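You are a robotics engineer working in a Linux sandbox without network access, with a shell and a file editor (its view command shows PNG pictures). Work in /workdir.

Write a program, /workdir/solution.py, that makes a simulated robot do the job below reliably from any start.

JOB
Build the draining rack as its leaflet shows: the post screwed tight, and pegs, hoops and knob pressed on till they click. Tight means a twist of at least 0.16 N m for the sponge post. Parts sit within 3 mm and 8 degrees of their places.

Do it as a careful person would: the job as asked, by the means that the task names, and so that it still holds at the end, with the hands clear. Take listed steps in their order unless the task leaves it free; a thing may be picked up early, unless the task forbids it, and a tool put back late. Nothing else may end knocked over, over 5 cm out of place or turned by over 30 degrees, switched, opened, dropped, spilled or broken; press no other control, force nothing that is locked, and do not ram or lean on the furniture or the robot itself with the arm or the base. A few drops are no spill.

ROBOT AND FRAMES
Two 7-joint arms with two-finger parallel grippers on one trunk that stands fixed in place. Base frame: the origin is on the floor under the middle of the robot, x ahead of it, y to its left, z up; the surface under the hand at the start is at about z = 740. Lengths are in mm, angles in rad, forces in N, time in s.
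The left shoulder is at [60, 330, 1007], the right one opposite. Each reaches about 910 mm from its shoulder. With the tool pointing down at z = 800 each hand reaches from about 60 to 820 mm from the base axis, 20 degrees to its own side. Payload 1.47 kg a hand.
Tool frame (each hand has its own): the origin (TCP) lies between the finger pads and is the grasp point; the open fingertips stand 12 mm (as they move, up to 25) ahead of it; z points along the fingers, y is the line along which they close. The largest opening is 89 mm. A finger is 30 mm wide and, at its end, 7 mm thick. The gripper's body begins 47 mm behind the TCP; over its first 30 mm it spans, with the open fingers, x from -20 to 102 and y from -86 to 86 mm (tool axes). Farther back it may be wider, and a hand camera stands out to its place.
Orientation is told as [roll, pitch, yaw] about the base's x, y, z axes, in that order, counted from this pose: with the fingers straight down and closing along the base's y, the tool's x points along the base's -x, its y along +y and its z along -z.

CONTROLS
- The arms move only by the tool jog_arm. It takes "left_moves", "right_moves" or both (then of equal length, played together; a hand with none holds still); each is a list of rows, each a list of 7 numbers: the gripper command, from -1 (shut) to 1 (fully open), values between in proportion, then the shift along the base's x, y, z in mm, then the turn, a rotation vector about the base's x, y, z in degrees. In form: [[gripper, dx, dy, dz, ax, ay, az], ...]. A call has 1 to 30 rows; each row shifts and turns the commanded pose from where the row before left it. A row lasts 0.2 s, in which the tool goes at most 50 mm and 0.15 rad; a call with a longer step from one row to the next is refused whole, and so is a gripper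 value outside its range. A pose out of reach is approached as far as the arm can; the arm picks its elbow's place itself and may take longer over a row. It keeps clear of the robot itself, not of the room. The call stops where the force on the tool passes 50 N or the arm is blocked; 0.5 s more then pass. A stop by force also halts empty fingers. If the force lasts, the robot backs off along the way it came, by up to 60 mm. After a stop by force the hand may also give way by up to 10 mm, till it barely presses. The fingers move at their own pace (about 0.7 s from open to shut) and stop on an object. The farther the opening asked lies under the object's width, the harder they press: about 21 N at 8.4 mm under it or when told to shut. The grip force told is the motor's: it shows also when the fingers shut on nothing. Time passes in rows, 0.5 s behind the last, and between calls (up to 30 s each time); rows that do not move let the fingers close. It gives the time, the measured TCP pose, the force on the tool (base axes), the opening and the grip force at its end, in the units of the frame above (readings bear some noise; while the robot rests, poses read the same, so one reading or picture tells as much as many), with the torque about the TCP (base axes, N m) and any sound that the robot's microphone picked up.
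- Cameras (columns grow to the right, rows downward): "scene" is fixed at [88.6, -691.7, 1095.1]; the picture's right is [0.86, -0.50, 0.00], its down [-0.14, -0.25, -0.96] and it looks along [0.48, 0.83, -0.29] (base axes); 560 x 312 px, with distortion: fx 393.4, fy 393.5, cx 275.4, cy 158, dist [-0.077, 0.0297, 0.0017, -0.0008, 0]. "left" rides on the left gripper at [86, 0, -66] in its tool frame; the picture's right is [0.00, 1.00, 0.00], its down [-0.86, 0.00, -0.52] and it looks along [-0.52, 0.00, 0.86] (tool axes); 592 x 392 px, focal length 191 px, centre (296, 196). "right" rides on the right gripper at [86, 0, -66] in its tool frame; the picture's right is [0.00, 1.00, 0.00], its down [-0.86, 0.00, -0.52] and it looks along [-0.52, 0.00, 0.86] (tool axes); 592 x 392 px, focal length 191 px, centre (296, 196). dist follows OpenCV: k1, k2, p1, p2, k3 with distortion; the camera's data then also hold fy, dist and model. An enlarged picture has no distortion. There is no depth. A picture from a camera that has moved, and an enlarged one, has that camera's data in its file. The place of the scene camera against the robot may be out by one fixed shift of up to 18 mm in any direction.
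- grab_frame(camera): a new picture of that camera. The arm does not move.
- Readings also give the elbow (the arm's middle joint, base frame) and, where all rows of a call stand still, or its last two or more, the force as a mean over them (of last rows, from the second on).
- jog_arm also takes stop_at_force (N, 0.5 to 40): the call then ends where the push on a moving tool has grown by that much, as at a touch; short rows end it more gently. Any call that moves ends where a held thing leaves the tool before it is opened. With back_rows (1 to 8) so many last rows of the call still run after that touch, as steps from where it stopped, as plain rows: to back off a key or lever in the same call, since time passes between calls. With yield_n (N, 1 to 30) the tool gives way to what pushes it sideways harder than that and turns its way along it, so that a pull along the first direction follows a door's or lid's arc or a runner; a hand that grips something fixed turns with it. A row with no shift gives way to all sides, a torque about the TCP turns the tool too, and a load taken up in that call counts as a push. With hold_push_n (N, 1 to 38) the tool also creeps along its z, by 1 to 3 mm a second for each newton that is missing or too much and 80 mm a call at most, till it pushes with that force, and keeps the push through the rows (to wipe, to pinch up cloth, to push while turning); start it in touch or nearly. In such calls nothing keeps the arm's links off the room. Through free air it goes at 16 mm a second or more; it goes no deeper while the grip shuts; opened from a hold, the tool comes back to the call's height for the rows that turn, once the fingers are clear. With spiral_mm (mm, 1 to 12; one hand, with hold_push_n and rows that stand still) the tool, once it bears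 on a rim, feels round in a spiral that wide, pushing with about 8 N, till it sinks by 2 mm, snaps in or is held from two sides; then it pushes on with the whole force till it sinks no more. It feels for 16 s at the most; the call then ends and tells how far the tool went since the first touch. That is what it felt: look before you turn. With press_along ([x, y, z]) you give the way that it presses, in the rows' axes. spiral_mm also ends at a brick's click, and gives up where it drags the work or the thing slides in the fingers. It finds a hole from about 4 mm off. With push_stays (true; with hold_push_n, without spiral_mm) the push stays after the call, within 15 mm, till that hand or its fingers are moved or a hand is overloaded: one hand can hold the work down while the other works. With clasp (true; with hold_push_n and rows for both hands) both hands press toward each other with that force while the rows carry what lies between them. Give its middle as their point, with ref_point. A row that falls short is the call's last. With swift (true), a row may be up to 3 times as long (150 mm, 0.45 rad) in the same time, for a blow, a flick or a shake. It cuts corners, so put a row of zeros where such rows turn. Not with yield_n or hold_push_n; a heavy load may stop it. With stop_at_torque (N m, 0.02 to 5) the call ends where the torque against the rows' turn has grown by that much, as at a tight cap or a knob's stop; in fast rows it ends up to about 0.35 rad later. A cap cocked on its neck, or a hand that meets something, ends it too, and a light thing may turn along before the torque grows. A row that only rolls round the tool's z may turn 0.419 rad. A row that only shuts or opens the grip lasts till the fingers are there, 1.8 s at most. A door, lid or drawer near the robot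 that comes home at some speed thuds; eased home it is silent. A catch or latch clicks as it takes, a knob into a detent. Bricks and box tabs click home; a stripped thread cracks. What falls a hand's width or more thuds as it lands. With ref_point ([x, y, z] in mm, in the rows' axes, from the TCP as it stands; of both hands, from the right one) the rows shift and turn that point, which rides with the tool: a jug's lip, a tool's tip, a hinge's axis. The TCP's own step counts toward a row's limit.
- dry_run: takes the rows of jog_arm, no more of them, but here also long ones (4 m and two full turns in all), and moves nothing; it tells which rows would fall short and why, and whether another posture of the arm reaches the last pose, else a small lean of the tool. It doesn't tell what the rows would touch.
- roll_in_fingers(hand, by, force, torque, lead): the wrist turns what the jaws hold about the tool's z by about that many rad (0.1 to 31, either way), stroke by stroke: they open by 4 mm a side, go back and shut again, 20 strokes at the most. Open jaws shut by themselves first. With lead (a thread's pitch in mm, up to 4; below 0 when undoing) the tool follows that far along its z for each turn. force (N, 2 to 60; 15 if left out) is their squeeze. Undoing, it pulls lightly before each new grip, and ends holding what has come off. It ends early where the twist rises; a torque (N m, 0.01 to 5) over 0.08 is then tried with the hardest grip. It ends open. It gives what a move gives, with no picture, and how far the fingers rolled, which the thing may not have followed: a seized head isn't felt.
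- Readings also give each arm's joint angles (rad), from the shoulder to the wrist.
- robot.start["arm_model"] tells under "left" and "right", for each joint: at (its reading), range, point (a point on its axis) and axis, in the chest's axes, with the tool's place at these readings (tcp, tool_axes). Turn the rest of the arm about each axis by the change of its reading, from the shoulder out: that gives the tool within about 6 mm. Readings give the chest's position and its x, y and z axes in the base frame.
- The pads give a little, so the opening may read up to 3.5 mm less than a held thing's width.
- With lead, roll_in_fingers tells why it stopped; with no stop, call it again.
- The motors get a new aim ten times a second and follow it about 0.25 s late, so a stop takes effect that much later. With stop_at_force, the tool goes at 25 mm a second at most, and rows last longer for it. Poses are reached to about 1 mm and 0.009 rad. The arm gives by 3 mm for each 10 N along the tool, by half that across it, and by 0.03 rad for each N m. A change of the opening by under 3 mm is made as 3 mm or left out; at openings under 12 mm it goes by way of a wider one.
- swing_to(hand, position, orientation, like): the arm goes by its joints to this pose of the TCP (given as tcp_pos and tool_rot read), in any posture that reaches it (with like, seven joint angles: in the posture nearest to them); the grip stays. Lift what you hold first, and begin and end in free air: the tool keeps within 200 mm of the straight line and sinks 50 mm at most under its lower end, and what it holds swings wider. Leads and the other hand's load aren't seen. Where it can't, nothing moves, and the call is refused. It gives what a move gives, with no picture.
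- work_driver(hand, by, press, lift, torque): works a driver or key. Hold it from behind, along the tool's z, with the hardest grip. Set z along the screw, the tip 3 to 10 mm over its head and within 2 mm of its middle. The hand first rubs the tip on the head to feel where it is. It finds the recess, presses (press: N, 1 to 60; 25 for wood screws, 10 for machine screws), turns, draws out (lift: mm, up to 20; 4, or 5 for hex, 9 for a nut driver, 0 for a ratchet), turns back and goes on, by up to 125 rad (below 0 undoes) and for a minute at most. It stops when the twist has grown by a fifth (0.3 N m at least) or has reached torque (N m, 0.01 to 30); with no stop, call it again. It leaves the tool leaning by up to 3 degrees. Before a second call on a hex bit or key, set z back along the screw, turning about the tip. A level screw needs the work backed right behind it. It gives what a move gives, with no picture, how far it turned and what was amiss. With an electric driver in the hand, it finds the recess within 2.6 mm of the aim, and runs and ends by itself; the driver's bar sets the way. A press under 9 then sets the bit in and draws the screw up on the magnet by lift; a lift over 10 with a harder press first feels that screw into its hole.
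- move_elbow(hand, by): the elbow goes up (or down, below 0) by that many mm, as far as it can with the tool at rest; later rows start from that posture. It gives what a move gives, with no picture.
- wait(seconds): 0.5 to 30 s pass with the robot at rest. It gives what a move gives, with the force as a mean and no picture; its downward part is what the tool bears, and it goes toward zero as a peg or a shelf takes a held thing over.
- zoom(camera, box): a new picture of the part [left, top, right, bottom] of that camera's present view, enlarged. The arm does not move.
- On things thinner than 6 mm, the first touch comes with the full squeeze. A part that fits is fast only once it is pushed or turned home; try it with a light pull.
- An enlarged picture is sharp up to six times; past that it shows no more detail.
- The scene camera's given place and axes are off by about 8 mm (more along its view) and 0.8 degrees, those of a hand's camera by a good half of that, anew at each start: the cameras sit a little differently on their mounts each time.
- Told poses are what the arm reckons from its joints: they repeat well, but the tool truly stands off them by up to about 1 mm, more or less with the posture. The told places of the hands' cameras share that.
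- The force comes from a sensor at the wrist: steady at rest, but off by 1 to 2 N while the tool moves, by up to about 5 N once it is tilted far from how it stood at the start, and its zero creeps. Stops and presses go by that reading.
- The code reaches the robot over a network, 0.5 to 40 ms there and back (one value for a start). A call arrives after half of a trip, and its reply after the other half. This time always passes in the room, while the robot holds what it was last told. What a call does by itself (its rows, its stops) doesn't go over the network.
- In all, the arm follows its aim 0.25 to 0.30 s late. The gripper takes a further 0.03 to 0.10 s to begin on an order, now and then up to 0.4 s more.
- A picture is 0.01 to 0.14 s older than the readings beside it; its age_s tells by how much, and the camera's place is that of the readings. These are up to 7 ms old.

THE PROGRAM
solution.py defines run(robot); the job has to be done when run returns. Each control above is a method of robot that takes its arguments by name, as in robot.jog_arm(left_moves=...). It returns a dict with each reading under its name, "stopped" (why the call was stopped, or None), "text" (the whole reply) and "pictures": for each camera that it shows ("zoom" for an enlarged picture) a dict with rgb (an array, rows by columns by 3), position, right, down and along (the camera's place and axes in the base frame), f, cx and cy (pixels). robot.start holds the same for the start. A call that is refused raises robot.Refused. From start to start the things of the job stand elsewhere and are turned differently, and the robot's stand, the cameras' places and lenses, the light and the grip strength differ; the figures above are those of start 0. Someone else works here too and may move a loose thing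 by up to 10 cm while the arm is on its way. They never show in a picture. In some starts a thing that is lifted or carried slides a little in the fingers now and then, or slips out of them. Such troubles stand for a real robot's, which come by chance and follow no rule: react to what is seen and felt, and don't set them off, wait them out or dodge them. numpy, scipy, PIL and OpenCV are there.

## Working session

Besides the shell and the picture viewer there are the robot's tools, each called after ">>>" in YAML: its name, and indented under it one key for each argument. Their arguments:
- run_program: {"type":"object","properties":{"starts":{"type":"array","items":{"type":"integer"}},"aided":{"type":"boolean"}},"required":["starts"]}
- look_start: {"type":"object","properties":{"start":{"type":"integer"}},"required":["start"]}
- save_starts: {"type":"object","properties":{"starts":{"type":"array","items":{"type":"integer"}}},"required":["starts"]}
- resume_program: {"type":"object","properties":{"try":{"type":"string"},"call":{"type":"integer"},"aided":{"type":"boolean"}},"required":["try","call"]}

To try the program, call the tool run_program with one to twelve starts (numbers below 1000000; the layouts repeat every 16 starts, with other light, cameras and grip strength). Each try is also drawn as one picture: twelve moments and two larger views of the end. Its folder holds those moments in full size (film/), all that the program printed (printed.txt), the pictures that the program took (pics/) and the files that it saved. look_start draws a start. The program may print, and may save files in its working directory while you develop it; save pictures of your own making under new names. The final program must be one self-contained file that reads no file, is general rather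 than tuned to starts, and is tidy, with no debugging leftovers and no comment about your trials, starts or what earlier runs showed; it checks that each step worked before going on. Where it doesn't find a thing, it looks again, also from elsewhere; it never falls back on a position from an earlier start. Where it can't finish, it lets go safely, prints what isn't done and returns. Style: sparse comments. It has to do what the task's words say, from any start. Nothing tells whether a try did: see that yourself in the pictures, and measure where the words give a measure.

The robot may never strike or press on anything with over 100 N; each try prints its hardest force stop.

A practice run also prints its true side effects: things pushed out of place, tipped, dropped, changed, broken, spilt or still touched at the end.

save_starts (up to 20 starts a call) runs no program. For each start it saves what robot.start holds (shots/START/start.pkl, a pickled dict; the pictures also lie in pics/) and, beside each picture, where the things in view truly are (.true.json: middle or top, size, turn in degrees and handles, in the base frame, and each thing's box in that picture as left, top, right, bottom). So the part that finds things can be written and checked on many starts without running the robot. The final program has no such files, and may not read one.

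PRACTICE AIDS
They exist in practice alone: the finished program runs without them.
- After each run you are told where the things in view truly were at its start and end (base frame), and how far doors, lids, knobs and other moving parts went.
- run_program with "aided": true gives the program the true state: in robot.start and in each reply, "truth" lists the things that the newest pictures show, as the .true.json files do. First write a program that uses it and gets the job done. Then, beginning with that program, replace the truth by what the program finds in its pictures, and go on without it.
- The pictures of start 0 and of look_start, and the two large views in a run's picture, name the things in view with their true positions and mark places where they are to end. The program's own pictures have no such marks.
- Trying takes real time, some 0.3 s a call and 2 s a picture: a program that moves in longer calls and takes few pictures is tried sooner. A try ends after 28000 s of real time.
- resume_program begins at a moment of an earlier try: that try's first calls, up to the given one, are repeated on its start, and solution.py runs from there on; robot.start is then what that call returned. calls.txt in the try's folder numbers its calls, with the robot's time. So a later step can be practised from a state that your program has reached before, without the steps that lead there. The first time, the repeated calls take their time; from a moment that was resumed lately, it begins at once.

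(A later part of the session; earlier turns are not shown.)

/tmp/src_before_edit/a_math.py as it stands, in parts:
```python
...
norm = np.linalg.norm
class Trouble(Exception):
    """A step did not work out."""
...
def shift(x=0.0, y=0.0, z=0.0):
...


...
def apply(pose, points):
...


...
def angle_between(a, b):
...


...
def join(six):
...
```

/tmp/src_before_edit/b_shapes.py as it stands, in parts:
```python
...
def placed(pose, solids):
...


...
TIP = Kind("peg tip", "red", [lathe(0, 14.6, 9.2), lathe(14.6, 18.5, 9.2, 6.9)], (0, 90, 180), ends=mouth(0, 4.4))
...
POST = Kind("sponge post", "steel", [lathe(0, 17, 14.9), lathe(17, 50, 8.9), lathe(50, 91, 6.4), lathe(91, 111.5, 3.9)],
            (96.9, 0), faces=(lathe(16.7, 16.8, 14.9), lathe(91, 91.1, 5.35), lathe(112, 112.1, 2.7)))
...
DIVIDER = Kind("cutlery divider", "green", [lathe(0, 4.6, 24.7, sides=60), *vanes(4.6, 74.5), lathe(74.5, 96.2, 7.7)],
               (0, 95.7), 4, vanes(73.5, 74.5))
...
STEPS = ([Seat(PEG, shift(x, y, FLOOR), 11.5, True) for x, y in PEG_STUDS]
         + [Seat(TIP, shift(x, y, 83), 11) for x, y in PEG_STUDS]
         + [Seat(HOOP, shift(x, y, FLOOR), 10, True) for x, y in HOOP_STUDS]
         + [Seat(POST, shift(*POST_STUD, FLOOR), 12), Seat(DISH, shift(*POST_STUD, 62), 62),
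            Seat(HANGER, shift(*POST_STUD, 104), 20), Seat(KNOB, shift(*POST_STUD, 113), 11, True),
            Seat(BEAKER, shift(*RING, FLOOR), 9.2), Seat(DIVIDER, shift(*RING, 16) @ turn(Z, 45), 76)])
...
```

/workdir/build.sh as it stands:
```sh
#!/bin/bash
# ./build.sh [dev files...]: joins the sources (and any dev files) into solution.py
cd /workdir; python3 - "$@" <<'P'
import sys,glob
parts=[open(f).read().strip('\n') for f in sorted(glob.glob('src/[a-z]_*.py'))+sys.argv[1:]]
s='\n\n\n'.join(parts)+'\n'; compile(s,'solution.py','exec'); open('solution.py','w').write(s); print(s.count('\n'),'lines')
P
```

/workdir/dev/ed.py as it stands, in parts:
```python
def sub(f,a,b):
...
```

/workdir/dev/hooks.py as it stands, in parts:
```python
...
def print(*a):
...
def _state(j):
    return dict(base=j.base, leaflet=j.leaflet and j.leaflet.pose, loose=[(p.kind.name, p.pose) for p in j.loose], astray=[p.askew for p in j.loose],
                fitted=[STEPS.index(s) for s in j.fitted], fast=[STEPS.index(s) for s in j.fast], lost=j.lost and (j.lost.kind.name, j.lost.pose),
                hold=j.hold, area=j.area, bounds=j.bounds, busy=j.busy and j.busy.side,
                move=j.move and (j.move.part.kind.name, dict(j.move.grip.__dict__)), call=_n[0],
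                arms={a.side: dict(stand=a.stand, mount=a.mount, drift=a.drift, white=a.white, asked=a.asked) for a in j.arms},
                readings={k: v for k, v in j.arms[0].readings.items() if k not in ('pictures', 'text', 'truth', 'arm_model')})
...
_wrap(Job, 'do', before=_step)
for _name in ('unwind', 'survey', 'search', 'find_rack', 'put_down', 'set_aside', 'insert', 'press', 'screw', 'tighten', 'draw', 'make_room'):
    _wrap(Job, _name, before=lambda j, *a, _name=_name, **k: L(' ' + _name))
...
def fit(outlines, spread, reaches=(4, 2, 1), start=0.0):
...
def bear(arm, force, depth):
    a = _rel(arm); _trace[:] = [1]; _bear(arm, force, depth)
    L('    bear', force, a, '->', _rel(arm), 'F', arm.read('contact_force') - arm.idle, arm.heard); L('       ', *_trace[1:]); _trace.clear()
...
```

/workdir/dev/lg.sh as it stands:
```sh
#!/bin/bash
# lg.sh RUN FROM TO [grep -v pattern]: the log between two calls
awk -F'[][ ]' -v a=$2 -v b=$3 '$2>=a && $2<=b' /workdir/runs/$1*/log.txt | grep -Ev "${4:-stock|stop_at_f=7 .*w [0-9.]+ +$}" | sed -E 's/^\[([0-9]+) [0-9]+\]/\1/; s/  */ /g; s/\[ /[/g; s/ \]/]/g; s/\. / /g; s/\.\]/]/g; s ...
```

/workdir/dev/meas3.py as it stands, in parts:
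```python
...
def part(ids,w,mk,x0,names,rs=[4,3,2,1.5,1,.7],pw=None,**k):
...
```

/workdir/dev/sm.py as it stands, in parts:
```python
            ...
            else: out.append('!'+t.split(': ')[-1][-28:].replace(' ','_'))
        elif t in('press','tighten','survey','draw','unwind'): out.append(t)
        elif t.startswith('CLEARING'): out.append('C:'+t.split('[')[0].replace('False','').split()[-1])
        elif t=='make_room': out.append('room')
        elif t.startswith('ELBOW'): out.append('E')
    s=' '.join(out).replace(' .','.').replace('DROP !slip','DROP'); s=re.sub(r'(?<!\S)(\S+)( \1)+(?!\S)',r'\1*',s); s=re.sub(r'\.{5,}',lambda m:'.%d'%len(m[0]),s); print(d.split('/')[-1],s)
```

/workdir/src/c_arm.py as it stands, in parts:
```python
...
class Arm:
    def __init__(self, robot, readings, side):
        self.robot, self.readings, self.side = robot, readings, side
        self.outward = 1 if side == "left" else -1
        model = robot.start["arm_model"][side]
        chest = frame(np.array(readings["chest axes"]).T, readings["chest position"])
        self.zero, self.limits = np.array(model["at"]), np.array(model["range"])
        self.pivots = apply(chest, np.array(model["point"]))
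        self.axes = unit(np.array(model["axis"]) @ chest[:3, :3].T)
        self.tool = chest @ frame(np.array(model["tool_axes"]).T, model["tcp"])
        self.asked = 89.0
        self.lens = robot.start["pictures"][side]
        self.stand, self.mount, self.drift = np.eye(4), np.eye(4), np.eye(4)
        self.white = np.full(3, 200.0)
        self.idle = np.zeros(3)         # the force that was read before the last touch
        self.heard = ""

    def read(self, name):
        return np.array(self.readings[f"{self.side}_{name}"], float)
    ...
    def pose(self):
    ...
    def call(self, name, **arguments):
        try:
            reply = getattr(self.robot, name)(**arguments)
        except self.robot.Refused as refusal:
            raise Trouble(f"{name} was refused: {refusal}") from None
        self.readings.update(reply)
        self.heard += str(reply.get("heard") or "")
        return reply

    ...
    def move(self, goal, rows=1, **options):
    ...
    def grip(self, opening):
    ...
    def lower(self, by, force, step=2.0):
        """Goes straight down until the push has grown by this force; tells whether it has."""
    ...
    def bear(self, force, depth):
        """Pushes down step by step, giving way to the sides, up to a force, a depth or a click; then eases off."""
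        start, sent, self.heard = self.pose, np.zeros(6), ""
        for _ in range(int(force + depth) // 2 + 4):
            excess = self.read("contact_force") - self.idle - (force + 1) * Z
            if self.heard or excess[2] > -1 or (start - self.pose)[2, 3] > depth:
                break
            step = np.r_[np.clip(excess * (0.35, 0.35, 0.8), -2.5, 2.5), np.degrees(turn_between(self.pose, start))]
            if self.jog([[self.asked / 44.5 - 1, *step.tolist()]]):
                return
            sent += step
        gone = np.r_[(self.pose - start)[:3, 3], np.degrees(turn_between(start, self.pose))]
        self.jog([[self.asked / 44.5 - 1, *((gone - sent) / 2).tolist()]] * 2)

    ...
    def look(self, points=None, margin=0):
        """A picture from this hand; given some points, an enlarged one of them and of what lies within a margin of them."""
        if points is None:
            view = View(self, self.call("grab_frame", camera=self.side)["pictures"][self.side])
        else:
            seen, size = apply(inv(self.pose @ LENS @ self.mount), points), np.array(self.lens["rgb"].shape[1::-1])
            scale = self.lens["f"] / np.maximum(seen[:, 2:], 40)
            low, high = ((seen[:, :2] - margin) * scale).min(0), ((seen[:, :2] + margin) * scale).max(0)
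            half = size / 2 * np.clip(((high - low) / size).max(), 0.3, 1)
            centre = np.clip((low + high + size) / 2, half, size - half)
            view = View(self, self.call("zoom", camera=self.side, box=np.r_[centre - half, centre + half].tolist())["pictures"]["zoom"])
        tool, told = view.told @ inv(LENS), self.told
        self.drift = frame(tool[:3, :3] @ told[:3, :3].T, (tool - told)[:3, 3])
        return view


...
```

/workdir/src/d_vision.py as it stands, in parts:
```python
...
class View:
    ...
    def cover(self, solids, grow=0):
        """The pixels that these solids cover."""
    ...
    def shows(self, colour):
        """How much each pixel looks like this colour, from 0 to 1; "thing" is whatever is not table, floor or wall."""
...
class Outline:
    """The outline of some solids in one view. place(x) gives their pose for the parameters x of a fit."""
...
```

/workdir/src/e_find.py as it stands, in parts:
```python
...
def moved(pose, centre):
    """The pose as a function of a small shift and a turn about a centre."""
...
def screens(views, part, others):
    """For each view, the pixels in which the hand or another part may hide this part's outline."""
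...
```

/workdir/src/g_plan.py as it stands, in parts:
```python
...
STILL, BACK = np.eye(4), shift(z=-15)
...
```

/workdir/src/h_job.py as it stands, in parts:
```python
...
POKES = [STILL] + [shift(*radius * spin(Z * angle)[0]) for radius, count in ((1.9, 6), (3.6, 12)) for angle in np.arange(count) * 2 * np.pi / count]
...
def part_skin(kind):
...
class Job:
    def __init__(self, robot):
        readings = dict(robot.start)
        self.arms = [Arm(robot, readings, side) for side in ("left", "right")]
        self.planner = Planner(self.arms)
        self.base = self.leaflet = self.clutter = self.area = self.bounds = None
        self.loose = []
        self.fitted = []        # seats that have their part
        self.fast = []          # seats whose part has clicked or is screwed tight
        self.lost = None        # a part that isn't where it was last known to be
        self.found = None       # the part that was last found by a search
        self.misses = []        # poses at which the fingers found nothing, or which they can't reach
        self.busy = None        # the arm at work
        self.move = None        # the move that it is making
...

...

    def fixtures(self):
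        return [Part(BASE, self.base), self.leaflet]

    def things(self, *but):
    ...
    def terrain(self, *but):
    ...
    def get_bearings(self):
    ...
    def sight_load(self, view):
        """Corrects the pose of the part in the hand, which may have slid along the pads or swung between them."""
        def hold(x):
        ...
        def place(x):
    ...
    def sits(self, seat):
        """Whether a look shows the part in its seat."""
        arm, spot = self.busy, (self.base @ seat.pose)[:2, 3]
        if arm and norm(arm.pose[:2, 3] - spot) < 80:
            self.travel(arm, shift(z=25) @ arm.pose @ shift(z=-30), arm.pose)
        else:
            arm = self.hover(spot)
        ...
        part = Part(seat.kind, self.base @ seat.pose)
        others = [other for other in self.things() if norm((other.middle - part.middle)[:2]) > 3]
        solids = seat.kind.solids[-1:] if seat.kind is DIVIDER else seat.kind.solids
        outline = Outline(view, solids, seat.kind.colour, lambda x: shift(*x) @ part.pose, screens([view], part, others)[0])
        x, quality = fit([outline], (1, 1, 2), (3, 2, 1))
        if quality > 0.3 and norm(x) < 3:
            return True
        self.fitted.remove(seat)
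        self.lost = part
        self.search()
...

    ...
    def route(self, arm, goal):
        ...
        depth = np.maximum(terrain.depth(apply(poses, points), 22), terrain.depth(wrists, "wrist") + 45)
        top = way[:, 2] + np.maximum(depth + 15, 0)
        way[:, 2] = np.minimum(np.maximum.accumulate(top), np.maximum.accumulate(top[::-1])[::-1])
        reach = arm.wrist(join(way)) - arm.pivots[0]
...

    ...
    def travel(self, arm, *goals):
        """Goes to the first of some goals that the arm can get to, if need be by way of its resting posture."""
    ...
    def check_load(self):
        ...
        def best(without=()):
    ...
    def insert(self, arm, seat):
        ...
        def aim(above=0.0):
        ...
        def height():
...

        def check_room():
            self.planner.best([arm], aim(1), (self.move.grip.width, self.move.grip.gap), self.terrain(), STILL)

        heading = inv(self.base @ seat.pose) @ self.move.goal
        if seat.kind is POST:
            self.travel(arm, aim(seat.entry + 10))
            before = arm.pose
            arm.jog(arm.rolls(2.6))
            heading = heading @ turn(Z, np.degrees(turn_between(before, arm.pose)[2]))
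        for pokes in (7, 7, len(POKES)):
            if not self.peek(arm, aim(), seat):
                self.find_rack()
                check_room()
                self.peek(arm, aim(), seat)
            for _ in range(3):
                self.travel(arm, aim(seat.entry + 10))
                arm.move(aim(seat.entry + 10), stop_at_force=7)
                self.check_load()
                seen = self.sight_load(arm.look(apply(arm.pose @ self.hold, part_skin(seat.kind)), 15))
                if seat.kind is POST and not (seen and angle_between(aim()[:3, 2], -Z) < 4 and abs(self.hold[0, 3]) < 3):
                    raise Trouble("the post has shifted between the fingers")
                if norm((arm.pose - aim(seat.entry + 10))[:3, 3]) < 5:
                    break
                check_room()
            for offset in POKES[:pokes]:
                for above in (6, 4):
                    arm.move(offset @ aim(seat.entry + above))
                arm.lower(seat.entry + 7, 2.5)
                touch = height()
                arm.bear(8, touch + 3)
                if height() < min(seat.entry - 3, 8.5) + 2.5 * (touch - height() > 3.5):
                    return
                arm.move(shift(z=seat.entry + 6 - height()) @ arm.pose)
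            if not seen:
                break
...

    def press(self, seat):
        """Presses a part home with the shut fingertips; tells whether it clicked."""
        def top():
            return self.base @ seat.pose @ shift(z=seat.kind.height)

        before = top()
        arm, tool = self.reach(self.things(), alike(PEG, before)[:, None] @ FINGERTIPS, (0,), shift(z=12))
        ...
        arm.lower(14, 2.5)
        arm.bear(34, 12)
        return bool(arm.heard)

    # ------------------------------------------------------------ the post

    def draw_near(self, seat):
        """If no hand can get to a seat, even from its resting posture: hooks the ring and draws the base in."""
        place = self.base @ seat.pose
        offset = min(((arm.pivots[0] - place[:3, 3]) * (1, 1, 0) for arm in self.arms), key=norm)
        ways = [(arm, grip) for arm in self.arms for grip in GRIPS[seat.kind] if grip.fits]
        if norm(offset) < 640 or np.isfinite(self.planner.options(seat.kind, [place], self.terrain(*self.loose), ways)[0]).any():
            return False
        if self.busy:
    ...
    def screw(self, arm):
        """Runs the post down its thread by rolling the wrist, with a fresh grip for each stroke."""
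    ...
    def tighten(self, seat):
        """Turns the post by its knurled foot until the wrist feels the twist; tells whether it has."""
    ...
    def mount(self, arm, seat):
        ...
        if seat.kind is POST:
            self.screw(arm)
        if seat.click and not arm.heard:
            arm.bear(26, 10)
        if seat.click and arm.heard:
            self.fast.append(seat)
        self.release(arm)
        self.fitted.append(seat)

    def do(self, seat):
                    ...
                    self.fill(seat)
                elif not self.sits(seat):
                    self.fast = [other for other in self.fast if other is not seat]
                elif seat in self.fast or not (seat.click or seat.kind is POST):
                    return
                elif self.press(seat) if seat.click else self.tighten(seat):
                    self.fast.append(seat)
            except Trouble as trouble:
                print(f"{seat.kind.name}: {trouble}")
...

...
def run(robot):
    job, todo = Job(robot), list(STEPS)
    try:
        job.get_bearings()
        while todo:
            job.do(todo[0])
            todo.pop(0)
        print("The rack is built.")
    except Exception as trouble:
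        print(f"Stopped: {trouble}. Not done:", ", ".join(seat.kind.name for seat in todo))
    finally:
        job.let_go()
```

>>> run_program:
  starts: [83,72]
  aided: true

```text
start 83: the program ran to its end; ended at 44 s after 33 calls; force stops 0; side effects: none; picture: runs/037_start83/film.png
truly, at the start (base frame, mm): draining rack base middle [639.0, -87.0, 752.0], turned -89.0 degrees; peg tip middle [531.0, 336.0, 750.0], turned -18.0 degrees; peg tip middle [466.0, -118.0, 750.0], turned 68.0 degrees; peg tip middle [501.0, 247.0, 750.0], turned 106.0 degrees; peg tip middle [501.0, -270.0, 750.0], turned -9.0 degrees; cutlery beaker middle [424.0, -238.0, 780.0], turned -23.0 degrees; cutlery divider middle [796.0, -395.0, 788.0], turned -55.0 degrees; sponge dish middle [391.0, -366.0, 747.0], turned -144.0 degrees; brush hanger middle [476.0, -50.0, 747.0], turned 45.0 degrees; plate hoop middle [692.0, 247.0, 779.0], turned -92.0 degrees; plate hoop middle [691.0, 194.0, 779.0], turned -86.0 degrees; plate hoop middle [598.0, 136.0, 779.0], turned -103.0 degrees; plate hoop middle [662.0, 83.0, 779.0], turned -92.0 degrees; cup peg middle [426.0, 98.0, 750.0], turned -76.0 degrees; cup peg middle [582.0, 210.0, 750.0], turned -87.0 degrees; cup peg middle [368.0, -16.0, 750.0], turned 99.0 degrees
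truly, at the end (base frame, mm): draining rack base middle [639.0, -87.0, 752.0], turned -89.0 degrees; peg tip middle [531.0, 336.0, 750.0], turned -18.0 degrees; peg tip middle [466.0, -118.0, 750.0], turned 68.0 degrees; peg tip middle [501.0, 247.0, 750.0], turned 106.0 degrees; peg tip middle [501.0, -270.0, 750.0], turned -9.0 degrees; cutlery beaker middle [424.0, -238.0, 780.0], turned -23.0 degrees; cutlery divider middle [796.0, -395.0, 788.0], turned -55.0 degrees; sponge dish middle [391.0, -366.0, 747.0], turned -144.0 degrees; brush hanger middle [476.0, -50.0, 747.0], turned 45.0 degrees; plate hoop middle [692.0, 247.0, 779.0], turned -92.0 degrees; plate hoop middle [691.0, 194.0, 779.0], turned -86.0 degrees; plate hoop middle [598.0, 136.0, 779.0], turned -103.0 degrees; plate hoop middle [662.0, 83.0, 779.0], turned -92.0 degrees; cup peg middle [426.0, 98.0, 750.0], turned -76.0 degrees; cup peg middle [582.0, 210.0, 750.0], turned -87.0 degrees; cup peg middle [368.0, -16.0, 750.0], turned 99.0 degrees
0 -60 age 0.112 told [-0.5, 0.4, 0.0] img mm -0.47 0.27
0 330 age 0.121 told [0.0, -0.5, 0.0] img mm 0.94 -0.04
1 -60 age 0.135 told [0.1, 0.4, 0.0] img mm 0.75 0.25
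1 330 age 0.106 told [0.1, -0.4, 0.0] img mm -0.56 0.14
2 -60 age 0.137 told [0.1, 0.2, 0.0] img mm -0.03 0.67
2 330 age 0.134 told [0.1, -0.2, 0.0] img mm -0.47 -0.67
3 -60 age 0.131 told [0.0, 0.1, 0.1] img mm 0.17 0.06
3 330 age 0.117 told [0.0, -0.1, 0.0] img mm -0.16 0.12
wall 55 sim 42

start 72: the program ran to its end; ended at 42 s after 33 calls; force stops 0; side effects: none; picture: runs/037_start72/film.png
truly, at the start (base frame, mm): draining rack base middle [655.0, -48.0, 752.0], turned 93.0 degrees; peg tip middle [544.0, 214.0, 750.0], turned -69.0 degrees; peg tip middle [573.0, 340.0, 750.0], turned 94.0 degrees; peg tip middle [434.0, -275.0, 750.0], turned 84.0 degrees; peg tip middle [470.0, 244.0, 750.0], turned -152.0 degrees; cutlery beaker middle [586.0, -255.0, 780.0], turned -112.0 degrees; cutlery divider middle [834.0, -347.0, 788.0], turned 78.0 degrees; sponge dish middle [487.0, -176.0, 747.0], turned -86.0 degrees; brush hanger middle [494.0, -31.0, 747.0], turned 104.0 degrees; plate hoop middle [781.0, 290.0, 779.0], turned -112.0 degrees; plate hoop middle [651.0, 269.0, 779.0], turned -63.0 degrees; plate hoop middle [594.0, 142.0, 779.0], turned -84.0 degrees; plate hoop middle [706.0, 179.0, 779.0], turned -99.0 degrees; cup peg middle [483.0, 166.0, 750.0], turned 150.0 degrees; cup peg middle [822.0, 209.0, 750.0], turned 12.0 degrees; cup peg middle [480.0, 59.0, 750.0], turned -126.0 degrees
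truly, at the end (base frame, mm): draining rack base middle [655.0, -48.0, 752.0], turned 93.0 degrees; peg tip middle [544.0, 214.0, 750.0], turned -69.0 degrees; peg tip middle [573.0, 340.0, 750.0], turned 94.0 degrees; peg tip middle [434.0, -275.0, 750.0], turned 84.0 degrees; peg tip middle [470.0, 244.0, 750.0], turned -152.0 degrees; cutlery beaker middle [586.0, -255.0, 780.0], turned -112.0 degrees; cutlery divider middle [834.0, -347.0, 788.0], turned 78.0 degrees; sponge dish middle [487.0, -176.0, 747.0], turned -86.0 degrees; brush hanger middle [494.0, -31.0, 747.0], turned 104.0 degrees; plate hoop middle [781.0, 290.0, 779.0], turned -112.0 degrees; plate hoop middle [651.0, 269.0, 779.0], turned -63.0 degrees; plate hoop middle [594.0, 142.0, 779.0], turned -84.0 degrees; plate hoop middle [706.0, 179.0, 779.0], turned -99.0 degrees; cup peg middle [483.0, 166.0, 750.0], turned 150.0 degrees; cup peg middle [822.0, 209.0, 750.0], turned 12.0 degrees; cup peg middle [480.0, 59.0, 750.0], turned -126.0 degrees
0 -60 age 0.109 told [-0.3, 0.5, 0.1] img mm -1.13 0.06
0 330 age 0.096 told [0.2, -0.5, 0.0] img mm -0.47 0.29
1 -60 age 0.11 told [0.3, 0.9, 0.0] img mm -0.27 -0.52
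1 330 age 0.107 told [0.1, -0.4, 0.0] img mm -0.46 0.17
2 -60 age 0.111 told [-0.4, 0.3, 0.2] img mm -0.40 0.82
2 330 age 0.092 told [0.1, -0.3, -0.2] img mm -0.24 -0.12
3 -60 age 0.095 told [-0.4, -0.1, 0.4] img mm -1.12 -0.02
3 330 age 0.099 told [0.0, -0.1, 0.0] img mm -0.15 -0.01
wall 57 sim 39
```

```bash
cd /workdir; cat dev/ed.py; cat > /tmp/e.py <<'E'
exec(open('/workdir/dev/ed.py').read())
# clicks
sub('c','''        self.heard = ""

    def read''','''        self.clicks = 0                 # the clicks heard in its calls, less those that were heard to pop out again

    def read''')
sub('c','''        self.heard += str(reply.get("heard") or "")
''','''        heard = str(reply.get("heard"))
        self.clicks += heard.count("snap") - heard.count("pop")
''')
sub('c','start, sent, self.heard = self.pose, np.zeros(6), ""','start, sent, clicks = self.pose, np.zeros(6), self.clicks')
sub('c','if self.heard or excess[2]','if self.clicks > clicks or excess[2]')
sub('c','''        if points is None:
            view =''','''        self.call("wait", seconds=0.6)      # the arm sways a little after a move
        if points is None:
            view =''')
sub('h','''        self.fast = []          # seats whose part has clicked or is screwed tight
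''','''        self.tight = False      # whether the post is
        self.unheard = 0        # clicks that did not come, however hard the parts were pressed
''')
sub('h','''    def fixtures(self):''','''    def clicks_due(self):
        return sum(seat.click for seat in self.fitted) - sum(arm.clicks for arm in self.arms) - self.unheard

    def fixtures(self):''')
sub('h','''        if arm and norm(arm.pose[:2, 3] - spot) < 80:''','''        if arm and norm(arm.pose[:2, 3] - spot) < 80 and arm.pose[2, 3] < 930:''')
sub('h','''        others = [other for other in self.things() if norm((other.middle - part.middle)[:2]) > 3]
        solids = seat.kind.solids[-1:] if seat.kind is DIVIDER else seat.kind.solids
        outline = Outline(view, solids, seat.kind.colour, lambda x: shift(*x) @ part.pose, screens([view], part, others)[0])
        x, quality = fit([outline], (1, 1, 2), (3, 2, 1))
        if quality > 0.3 and norm(x) < 3:
            return True
''','''        others = [other for other in self.things() if norm((other.pose - part.pose)[:2, 3]) > 3 or (other.pose - part.pose)[2, 3] > 1]
        solids, hidden = seat.kind.solids[-1:] if seat.kind is DIVIDER else seat.kind.solids, screens([view], part, others)[0]
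        outline = Outline(view, solids, seat.kind.colour, moved(part.pose, part.pose[:3, 3]), hidden)
        x, quality = fit([outline], (2, 2, 2, 0.03, 0.03, 0), (4, 3, 2, 1))
        inside = view.cover(placed(outline.place(x), solids)) > hidden
        if quality > 0.25 and quality + view.shows(seat.kind.colour)[inside].mean() > 0.7 and norm(x[:3]) < 3.5:
            return True
''')
# routes
sub('h','''        top = way[:, 2] + np.maximum(depth + 15, 0)
''','''        top, gone = way[:, 2] + np.maximum(depth + 15, 0), np.linspace(0, norm(change[:2]), len(way))
        leeway = np.minimum(np.minimum(gone, gone[::-1]), 40)       # on the way, the arm cuts corners
        top = np.maximum(top, (top * (abs(gone - gone[:, None]) < leeway[:, None])).max(1)) + 0.4 * leeway
''')
# insert
sub('h','''        def check_room():
            self.planner.best([arm], aim(1), (self.move.grip.width, self.move.grip.gap), self.terrain(), STILL)
''','''        def check_room():
            self.planner.best([arm], aim(1), (self.move.grip.width, self.move.grip.gap), self.terrain(), STILL)

        def line_up():
            for _ in range(3):
                self.travel(arm, aim(seat.entry + 10))
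                arm.move(aim(seat.entry + 10), stop_at_force=7)
                self.check_load()
                seen = self.sight_load(arm.look(apply(arm.pose @ self.hold, part_skin(seat.kind)), 15))
                if seat.kind is POST and not (seen and angle_between(aim()[:3, 2], -Z) < 4 and abs(self.hold[0, 3]) < 3):
                    raise Trouble("the post has shifted between the fingers")
                if norm((arm.pose - aim(seat.entry + 10))[:3, 3]) < 5:
                    break
                check_room()
            return seen

        def poke(offset):
            for above in (6, 4):
                arm.move(offset @ aim(seat.entry + above))
            arm.lower(seat.entry + 7, 2.5)
            touch = height()
            arm.bear(8, touch + 3)
            if seat.click or seat.kind is POST:
                return height() < min(seat.entry - 3, 8.5) + 2.5 * (touch - height() > 3.5)
            return height() < 3
''')
sub('h','''            for _ in range(3):
                self.travel(arm, aim(seat.entry + 10))
                arm.move(aim(seat.entry + 10), stop_at_force=7)
                self.check_load()
                seen = self.sight_load(arm.look(apply(arm.pose @ self.hold, part_skin(seat.kind)), 15))
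                if seat.kind is POST and not (seen and angle_between(aim()[:3, 2], -Z) < 4 and abs(self.hold[0, 3]) < 3):
                    raise Trouble("the post has shifted between the fingers")
                if norm((arm.pose - aim(seat.entry + 10))[:3, 3]) < 5:
                    break
                check_room()
            for offset in POKES[:pokes]:
                for above in (6, 4):
                    arm.move(offset @ aim(seat.entry + above))
                arm.lower(seat.entry + 7, 2.5)
                touch = height()
                arm.bear(8, touch + 3)
                if height() < min(seat.entry - 3, 8.5) + 2.5 * (touch - height() > 3.5):
                    return
                arm.move(shift(z=seat.entry + 6 - height()) @ arm.pose)
''','''            for offset in POKES[:pokes]:
                seen = line_up()
                if poke(offset):
                    return
                arm.move(shift(z=seat.entry + 8 - height()) @ arm.pose)
''')
sub('h','''        """Presses a part home with the shut fingertips; tells whether it clicked."""
        def top():
            return self.base @ seat.pose @ shift(z=seat.kind.height)

        before = top()''','''        """Presses a part home with the shut fingertips, by way of what sits on it."""
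        def top():
            return self.base @ upper.pose @ shift(z=upper.kind.height)

        upper = max((other for other in self.fitted if norm((other.pose - seat.pose)[:2, 3]) < 1), key=STEPS.index)
        before = top()''')
sub('h','''        arm.bear(34, 12)
        return bool(arm.heard)
''','''        arm.bear(34, 12)

    def press_all(self):
        """Presses the parts that click, the latest first, until the click comes that is missing or was heard to pop out."""
        for seat in 2 * [seat for seat in self.fitted[::-1] if seat.click]:
            if not self.sits(seat):
                return
            self.press(seat)
            if self.clicks_due() <= 0:
                return
        self.unheard += self.clicks_due()
''')
sub('h','''        if seat.click and not arm.heard:
            arm.bear(26, 10)
        if seat.click and arm.heard:
            self.fast.append(seat)
''','''        if seat.click and self.clicks_due() >= 0:
            arm.bear(26, 10)
''')
sub('h','''                elif not self.sits(seat):
                    self.fast = [other for other in self.fast if other is not seat]
                elif seat in self.fast or not (seat.click or seat.kind is POST):
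                    return
                elif self.press(seat) if seat.click else self.tighten(seat):
                    self.fast.append(seat)
''','''                elif self.clicks_due() > 0:
                    self.press_all()
                elif self.sits(seat):
                    if seat.kind is not POST or self.tight:
                        return
                    self.tight = self.tighten(seat)
''')
sub('h','''    job, todo = Job(robot), list(STEPS)
    try:
        job.get_bearings()
        while todo:
            job.do(todo[0])
            todo.pop(0)
        print("The rack is built.")
    except Exception as trouble:
        print(f"Stopped: {trouble}. Not done:", ", ".join(seat.kind.name for seat in todo))
''','''    job, todo = Job(robot), STEPS + [seat for seat in STEPS if seat.kind is TIP]    # the tips sit loosely, so they get a last look
    try:
        job.get_bearings()
        while todo:
            job.do(todo[0])
            todo = [seat for seat in STEPS if seat not in job.fitted + todo] + todo[1:]
        print("The rack is built" + (", but not every part was heard to click." if job.unheard else "."))
    except Exception as trouble:
        print(f"Stopped: {trouble}. Not done:", ", ".join(seat.kind.name for seat in STEPS if seat is todo[0] or seat not in job.fitted))
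''')
E
python3 /tmp/e.py; grep -n "heard\|\.fast\|'fast'" src/*.py dev/*.py; cat dev/mkres.py; cat dev/drop.py
```

```text
def sub(f,a,b):
    f=[g for g in __import__('glob').glob('/workdir/src/'+f+'_*.py')][0]
    s=open(f).read(); assert s.count(a)==1,(f,a,s.count(a)); open(f,'w').write(s.replace(a,b))
src/c_arm.py:37:        self.clicks = 0                 # the clicks heard in its calls, less those that were heard to pop out again
src/c_arm.py:138:        heard = str(reply.get("heard"))
src/c_arm.py:139:        self.clicks += heard.count("snap") - heard.count("pop")
src/h_job.py:28:        self.unheard = 0        # clicks that did not come, however hard the parts were pressed
src/h_job.py:42:        return sum(seat.click for seat in self.fitted) - sum(arm.clicks for arm in self.arms) - self.unheard
src/h_job.py:567:        """Presses the parts that click, the latest first, until the click comes that is missing or was heard to pop out."""
src/h_job.py:574:        self.unheard += self.clicks_due()
src/h_job.py:709:        print("The rack is built" + (", but not every part was heard to click." if job.unheard else "."))
dev/env.py:29:    j.fitted=[STEPS[i] for i in st['fitted']]; j.hold=st['hold']; j.found=j.lost=None; j.fast=[]; j.misses=[]; j.area=st['area']; j.bounds=st['bounds']; j.move=None
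dev/hooks.py:22:                fitted=[STEPS.index(s) for s in j.fitted], fast=[STEPS.index(s) for s in j.fast], lost=j.lost and (j.lost.kind.name, j.lost.pose),
dev/hooks.py:40:        if name != 'wait' and opts and opts != {'stop_at_f': 7} or r.get('stopped') or r.get('heard'):
dev/hooks.py:41:            L('   ', s[0], len(k.get(s + '_moves', ())), *[f'{a}={b}' for a, b in opts.items()], arm.pose[:3, 3], 'F', arm.read('contact_force'), 'w', arm.opening, (r.get('stopped') or '')[:170].replace('the force on the tool changed by as much as was asked', 'TOUCH').replace('stopped in ', '').split('; the commanded')[0], r.get('heard') or '')
dev/hooks.py:89:    L('    bear', force, a, '->', _rel(arm), 'F', arm.read('contact_force') - arm.idle, arm.heard); L('       ', *_trace[1:]); _trace.clear()
dev/mkres.py:25:    j.fitted, j.fast = [STEPS[i] for i in S['fitted']], [STEPS[i] for i in S['fast']]
dev/res.py:16:    j.fitted, j.fast = [STEPS[i] for i in S['fitted']], [STEPS[i] for i in S['fast']]
dev/res2.py:16:    j.fitted, j.fast = [STEPS[i] for i in S['fitted']], [STEPS[i] for i in S['fast']]
"""mkres.py RUN CALL [last step]: writes dev/res.py, which goes on from the state saved at that call"""
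import sys,glob,pickle,base64,zlib
run=glob.glob(f'/workdir/runs/{sys.argv[1]}*')[0]; S=[]
with open(run+'/states.pkl','rb') as f:
    while True:
        try: S.append(pickle.load(f))
        except EOFError: break
s=[s for s in S if s['call']<=int(sys.argv[2])][-1]; last=int(sys.argv[3]) if len(sys.argv)>3 else 17
print(run.split('/')[-1],'call',s['call'],'step',s['step'])
open('/workdir/dev/res.py','w').write(f'''
def dev_run(robot):
    import base64, zlib
    S = _pk.loads(zlib.decompress(base64.b64decode({base64.b64encode(zlib.compress(pickle.dumps(s)))!r})))
    class R:
        Refused = robot.Refused
        def __getattr__(s, n): return getattr(robot, n)
    r = R(); r.start = dict(robot.start); K = {{k.name: k for k in KIT}}
    r.start['pictures'] = {{side: dict(rgb=np.zeros((392, 592, 3)), f=S['model'][side][5]) for side in ('left', 'right')}}
    j = Job(r); _n[0] = S['call']
    for a in j.arms:
        a.zero, a.limits, a.pivots, a.axes, a.tool, _ = S['model'][a.side]; a.__dict__.update(S['arms'][a.side])
        if S['busy'] == a.side: j.busy = a
    j.base, j.leaflet, j.area, j.bounds, j.clutter = S['base'], Part(LEAFLET, S['leaflet']), S['area'], S['bounds'], cv2.imdecode(S['clutter'], 0)
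    j.loose = [Part(K[n], p, a) for (n, p), a in zip(S['loose'], S['astray'])]
    j.fitted, j.fast = [STEPS[i] for i in S['fitted']], [STEPS[i] for i in S['fast']]
    j.lost = S['lost'] and Part(K[S['lost'][0]], S['lost'][1])
    try:
        for seat in STEPS[S['step']:{last}+1]: j.do(seat)
    except Trouble as t: print('Stopped', t)
    j.let_go()
''')


# ---- dev: lets go of parts on purpose, to practise the recovery
_dice = np.random.default_rng(); _dropped = set(); _jog2 = Arm.jog
def _dropping(arm, rows, **k):
    j = _J[0]; seat = _seat[0]
    if j.hold is not None and j.move.final and len(rows) > 7 and not k and seat not in _dropped and _sys._getframe(1).f_code.co_name == 'travel':
        _dropped.add(seat)
        if _dice.random() < (0.4 if STEPS.index(seat) < 12 else 0.8):
            at = int(len(rows) * _dice.uniform(0.55, 1.0)); L('PRINT DROP')
            rows = [list(r) for r in rows] + [[-1, 0, 0, 0, 0, 0, 0] for _ in range(9)]
            for r in rows[max(at - 2, 0):at + 2]: r[0] = min(arm.opening + 14, 89) / 44.5 - 1
    return _jog2(arm, rows, **k)
Arm.jog = _dropping
_do = Job.do
_t00 = _time.time()
_rise = Job.rise
def _rise_cap(j):
    if _time.time() - _t00 > 3300 and _sys._getframe(1).f_code.co_name == 'do': raise RuntimeError('CAP')
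    _rise(j)
Job.rise = _rise_cap
def _do_on(j, seat):
    try: _do(j, seat)
    except Trouble as t:
        print('Stopped', t); j.let_go(); j.lost = None; j.loose = [p for p in j.loose if not p.astray]
Job.do = _do_on
```

```bash
cd /workdir; cat > /tmp/e.py <<'E'
exec(open('/workdir/dev/ed.py').read())
sub('h','''[inside].mean() > 0.7 and norm(x[:3]) < 3.5:''','''[inside].mean() > 0.7 and norm(x[:3] / (3.5, 3.5, 7)) < 1:''')
sub('h','''        for seat in 2 * [seat for seat in self.fitted[::-1] if seat.click]:
''','''        seats = [seat for seat in self.fitted[::-1] if seat.click]
        for seat in seats[:1] + seats:
''')
sub('h','''            self.screw(arm)
''','''            self.screw(arm)
            self.tight = False
''')
E
python3 /tmp/e.py
sed -i "s/ fast=\[STEPS.index(s) for s in j.fast\],/ tight=j.tight,/; s/, arm.heard); L/, 'due', _J[0].clicks_due(), 'snap' * (arm.clicks > c0)); L/; s/a = _rel(arm); _trace\[:\] = \[1\]/c0 = arm.clicks; a = _rel(arm); _trace[:] = [1]/; s/white=a.white, asked=a.asked)/white=a.white, asked=a.asked, clicks=a.clicks)/; s/'press', 'screw'/'press', 'press_all', 'screw'/" dev/hooks.py
sed -i "s/    j.fitted, j.fast = .*/    j.fitted, j.tight = [STEPS[i] for i in S['fitted']], S.get('tight', S['step'] > 12)\n    if 'fast' in S: j.arms[0].clicks = sum(STEPS[i].click for i in S['fast'])/" dev/mkres.py
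sed -i "s/ j.fast=\[\];/ j.tight=False; j.unheard=0;/" dev/env.py
sed -i "s/elif t in('press','tighten'/elif t in('press_all','press','tighten'/; s/        elif t.startswith('ELBOW'): out.append('E')/        elif t.startswith('ELBOW'): out.append('E')\n        elif t.endswith('pop'): out.append('POP@'+c)/" dev/sm.py
python3 dev/mkres.py 036_start75 660 12; sed -i "s/    j.lost = S/    j.arms[0].clicks -= 1\n    j.lost = S/" dev/res.py; ./build.sh dev/hooks.py dev/res.py
```

```text
036_start75 call 660 step 12
2146 lines
```

>>> resume_program:
  try: "036_start75"
  call: 660

```text
start 75: the program ran to its end; ended at 876 s after 211 calls; force stops 0; side effects: none; picture: runs/038_start75/film.png
truly, at the start (base frame, mm): draining rack base middle [677.0, 0.0, 752.0], turned -90.0 degrees; peg tip middle [452.0, 96.0, 750.0], turned -174.0 degrees; peg tip middle [519.0, 374.0, 750.0], turned 16.0 degrees; peg tip middle [451.0, -129.0, 750.0], turned 162.0 degrees; peg tip middle [520.0, 304.0, 750.0], turned 93.0 degrees; cutlery beaker middle [722.0, -204.0, 780.0], turned -166.0 degrees; cutlery divider middle [520.0, -303.0, 788.0], turned 50.0 degrees; sponge dish middle [592.0, -198.0, 747.0], turned -75.0 degrees; brush hanger middle [475.0, -221.0, 747.0], turned 22.0 degrees; plate hoop middle [709.0, 347.0, 779.0], turned -98.0 degrees; plate hoop middle [625.0, 286.0, 779.0], turned -85.0 degrees; plate hoop middle [796.0, 246.0, 779.0], turned -70.0 degrees; plate hoop middle [670.0, 226.0, 779.0], turned -91.0 degrees; cup peg middle [547.0, 212.0, 750.0], turned -172.0 degrees; cup peg middle [513.0, -50.0, 750.0], turned -76.0 degrees; cup peg middle [511.0, 109.0, 750.0], turned -145.0 degrees
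truly, at the end (base frame, mm): draining rack base middle [657.0, -13.0, 752.0], turned -95.0 degrees; peg tip middle [723.0, 97.0, 833.0], turned -178.0 degrees; peg tip middle [711.0, -40.0, 833.0], turned 41.0 degrees; peg tip middle [719.0, 52.0, 833.0], turned 156.0 degrees; peg tip middle [715.0, 6.0, 833.0], turned 112.0 degrees; cutlery beaker middle [751.0, -213.0, 780.0], turned -173.0 degrees; cutlery divider middle [520.0, -303.0, 788.0], turned 50.0 degrees; sponge dish middle [592.0, -198.0, 747.0], turned -75.0 degrees; brush hanger middle [475.0, -221.0, 747.0], turned 22.0 degrees; plate hoop middle [639.0, 71.0, 791.0], turned -95.0 degrees; plate hoop middle [636.0, 37.0, 791.0], turned -95.0 degrees; plate hoop middle [633.0, 3.0, 791.0], turned -95.0 degrees; plate hoop middle [642.0, 105.0, 791.0], turned -95.0 degrees; cup peg middle [715.0, 6.0, 793.0], turned -169.0 degrees; cup peg middle [711.0, -40.0, 793.0], turned -114.0 degrees; cup peg middle [719.0, 52.0, 793.0], turned -128.0 degrees
wall 490 sim 876
```

```bash
cd /workdir; python3 dev/sm.py 038; W=170 dev/lg.sh 038_start75 760 900 | grep -v "^[0-9]* [0-9.:()-]* [0-9.:()-]* " | head -60; ./build.sh dev/hooks.py
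```

```text
038_start75 | 12@660 r0+ F(506,-13,16;-1) r45-> E unwind r0+. press_all press tighten C:beaker !utlery_beaker_was_in_the_way F(752,-213,40;10) tighten
760 twist -0.010 roll 2.36
761 r 13 hold_push=5 [698.8 -112.6 832.4] F [-3.9 -3.6 5.3] w 12.8 
762 grip 30 30.0 0.1 [698.7 -112.5 832.4] [-0.4 0.3 0.2]
766 grip 0 12.8 28.0 [698.4 -112.8 832.2] [-0.3 0.9 0.2]
767 twist 0.000 roll 2.35
768 r 13 hold_push=5 [698.8 -113 831.2] F [-2.6 0.1 4.1] w 12.8 
769 twist 0.020 roll -2.33
770 grip 30 30.0 0.0 [698.8 -113 831.2] [-0.5 0.4 0.3]
774 grip 0 12.8 28.0 [699 -113 830.9] [0.4 1.4 0.9]
775 twist 0.000 roll 2.34
776 r 13 hold_push=5 [699.4 -111.5 829.6] F [-0.4 2.3 3.6] w 12.8 
777 twist 0.090 roll -2.34
778 grip 27 26.8 0.0 [698.1 -113.2 826.3] [-0.3 0.2 0.3]
781 press_all
785 sight_rack q 0.81 n 1889 [-0.1 0 -0.4 0]
785 sits q 0.84 n 254 [-0.2 -0.4 0.1 0.1 -0.1]
785 press
791 sight_rack q 0.85 n 1911 [-0.7 -0.1 -0.4 -0]
793 l 8 f2.5 [633.2 4.8 854.6] F [0.2 0.2 0] w 0.0 row 6: TOUCH 
798 l 1 [633.2 3.2 852.6] F [-2.4 1 13.2] w 0.0 snap
799 bear 34 [633.2 4.8 854.6] -> [633.6 4.1 853] F [0.5 1.4 2.4] due 0 snap
807 sight_rack q 0.86 n 675 [0.8 -0.1 -0.2 -0]
807 sits q 0.79 n 96 [-0.5 -0 0 -0.1 0.2]
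807 tighten
807 CLEARING cutlery beaker [492 -10 740]
813 PRINT sponge post: the cutlery beaker was in the way
813 search
825 candidates [('1.91', [752.0, -213.0, 780.0], [0.0, 0.0, 10.0], 0), ('1.88', [752.0, -213.0, 780.0], [0.0, -0.0, 10.0], 0), ('1.69', [752.0, -213.0, 780.0], [-0.0, 0.0
837 candidates [('1.89', [752.0, -213.0, 780.0], [0.0, 0.0, 10.0], 0), ('1.89', [752.0, -213.0, 780.0], [0.0, 0.0, 10.0], 0), ('1.88', [752.0, -213.0, 780.0], [0.0, 0.0, 
837 PRINT found cutlery beaker [752.1 -213.1 779.6] [0 0 10] False False
841 sight_rack q 0.84 n 573 [-0 0.1 -0.1 0.1]
841 sits q 0.92 n 95 [-0.5 -0.2 0 0.1 0.1]
841 tighten
845 sight_rack q 0.72 n 615 [0.4 -0 0.1 -0.1]
849 twist -0.043 roll 1.75
850 grip 0 29.5 27.6 [694 -117.7 786.7] [-0.6 -1.2 0.5]
852 twist 0.123 roll 1.75
854 twist 0.072 roll 1.74
856 twist 0.131 roll 1.74
858 twist 0.171 roll 1.74
860 twist 0.162 roll 1.75
862 twist 0.234 roll 1.76
863 grip 44 44.0 0.0 [693 -116.1 786.5] [-1 -0.4 0.3]
869 sight_rack q 0.81 n 551 [-0.1 0.4 0.2 -0]
869 sits q 0.88 n 82 [0.1 -0.3 -0.1 0.1 0]
2122 lines
```

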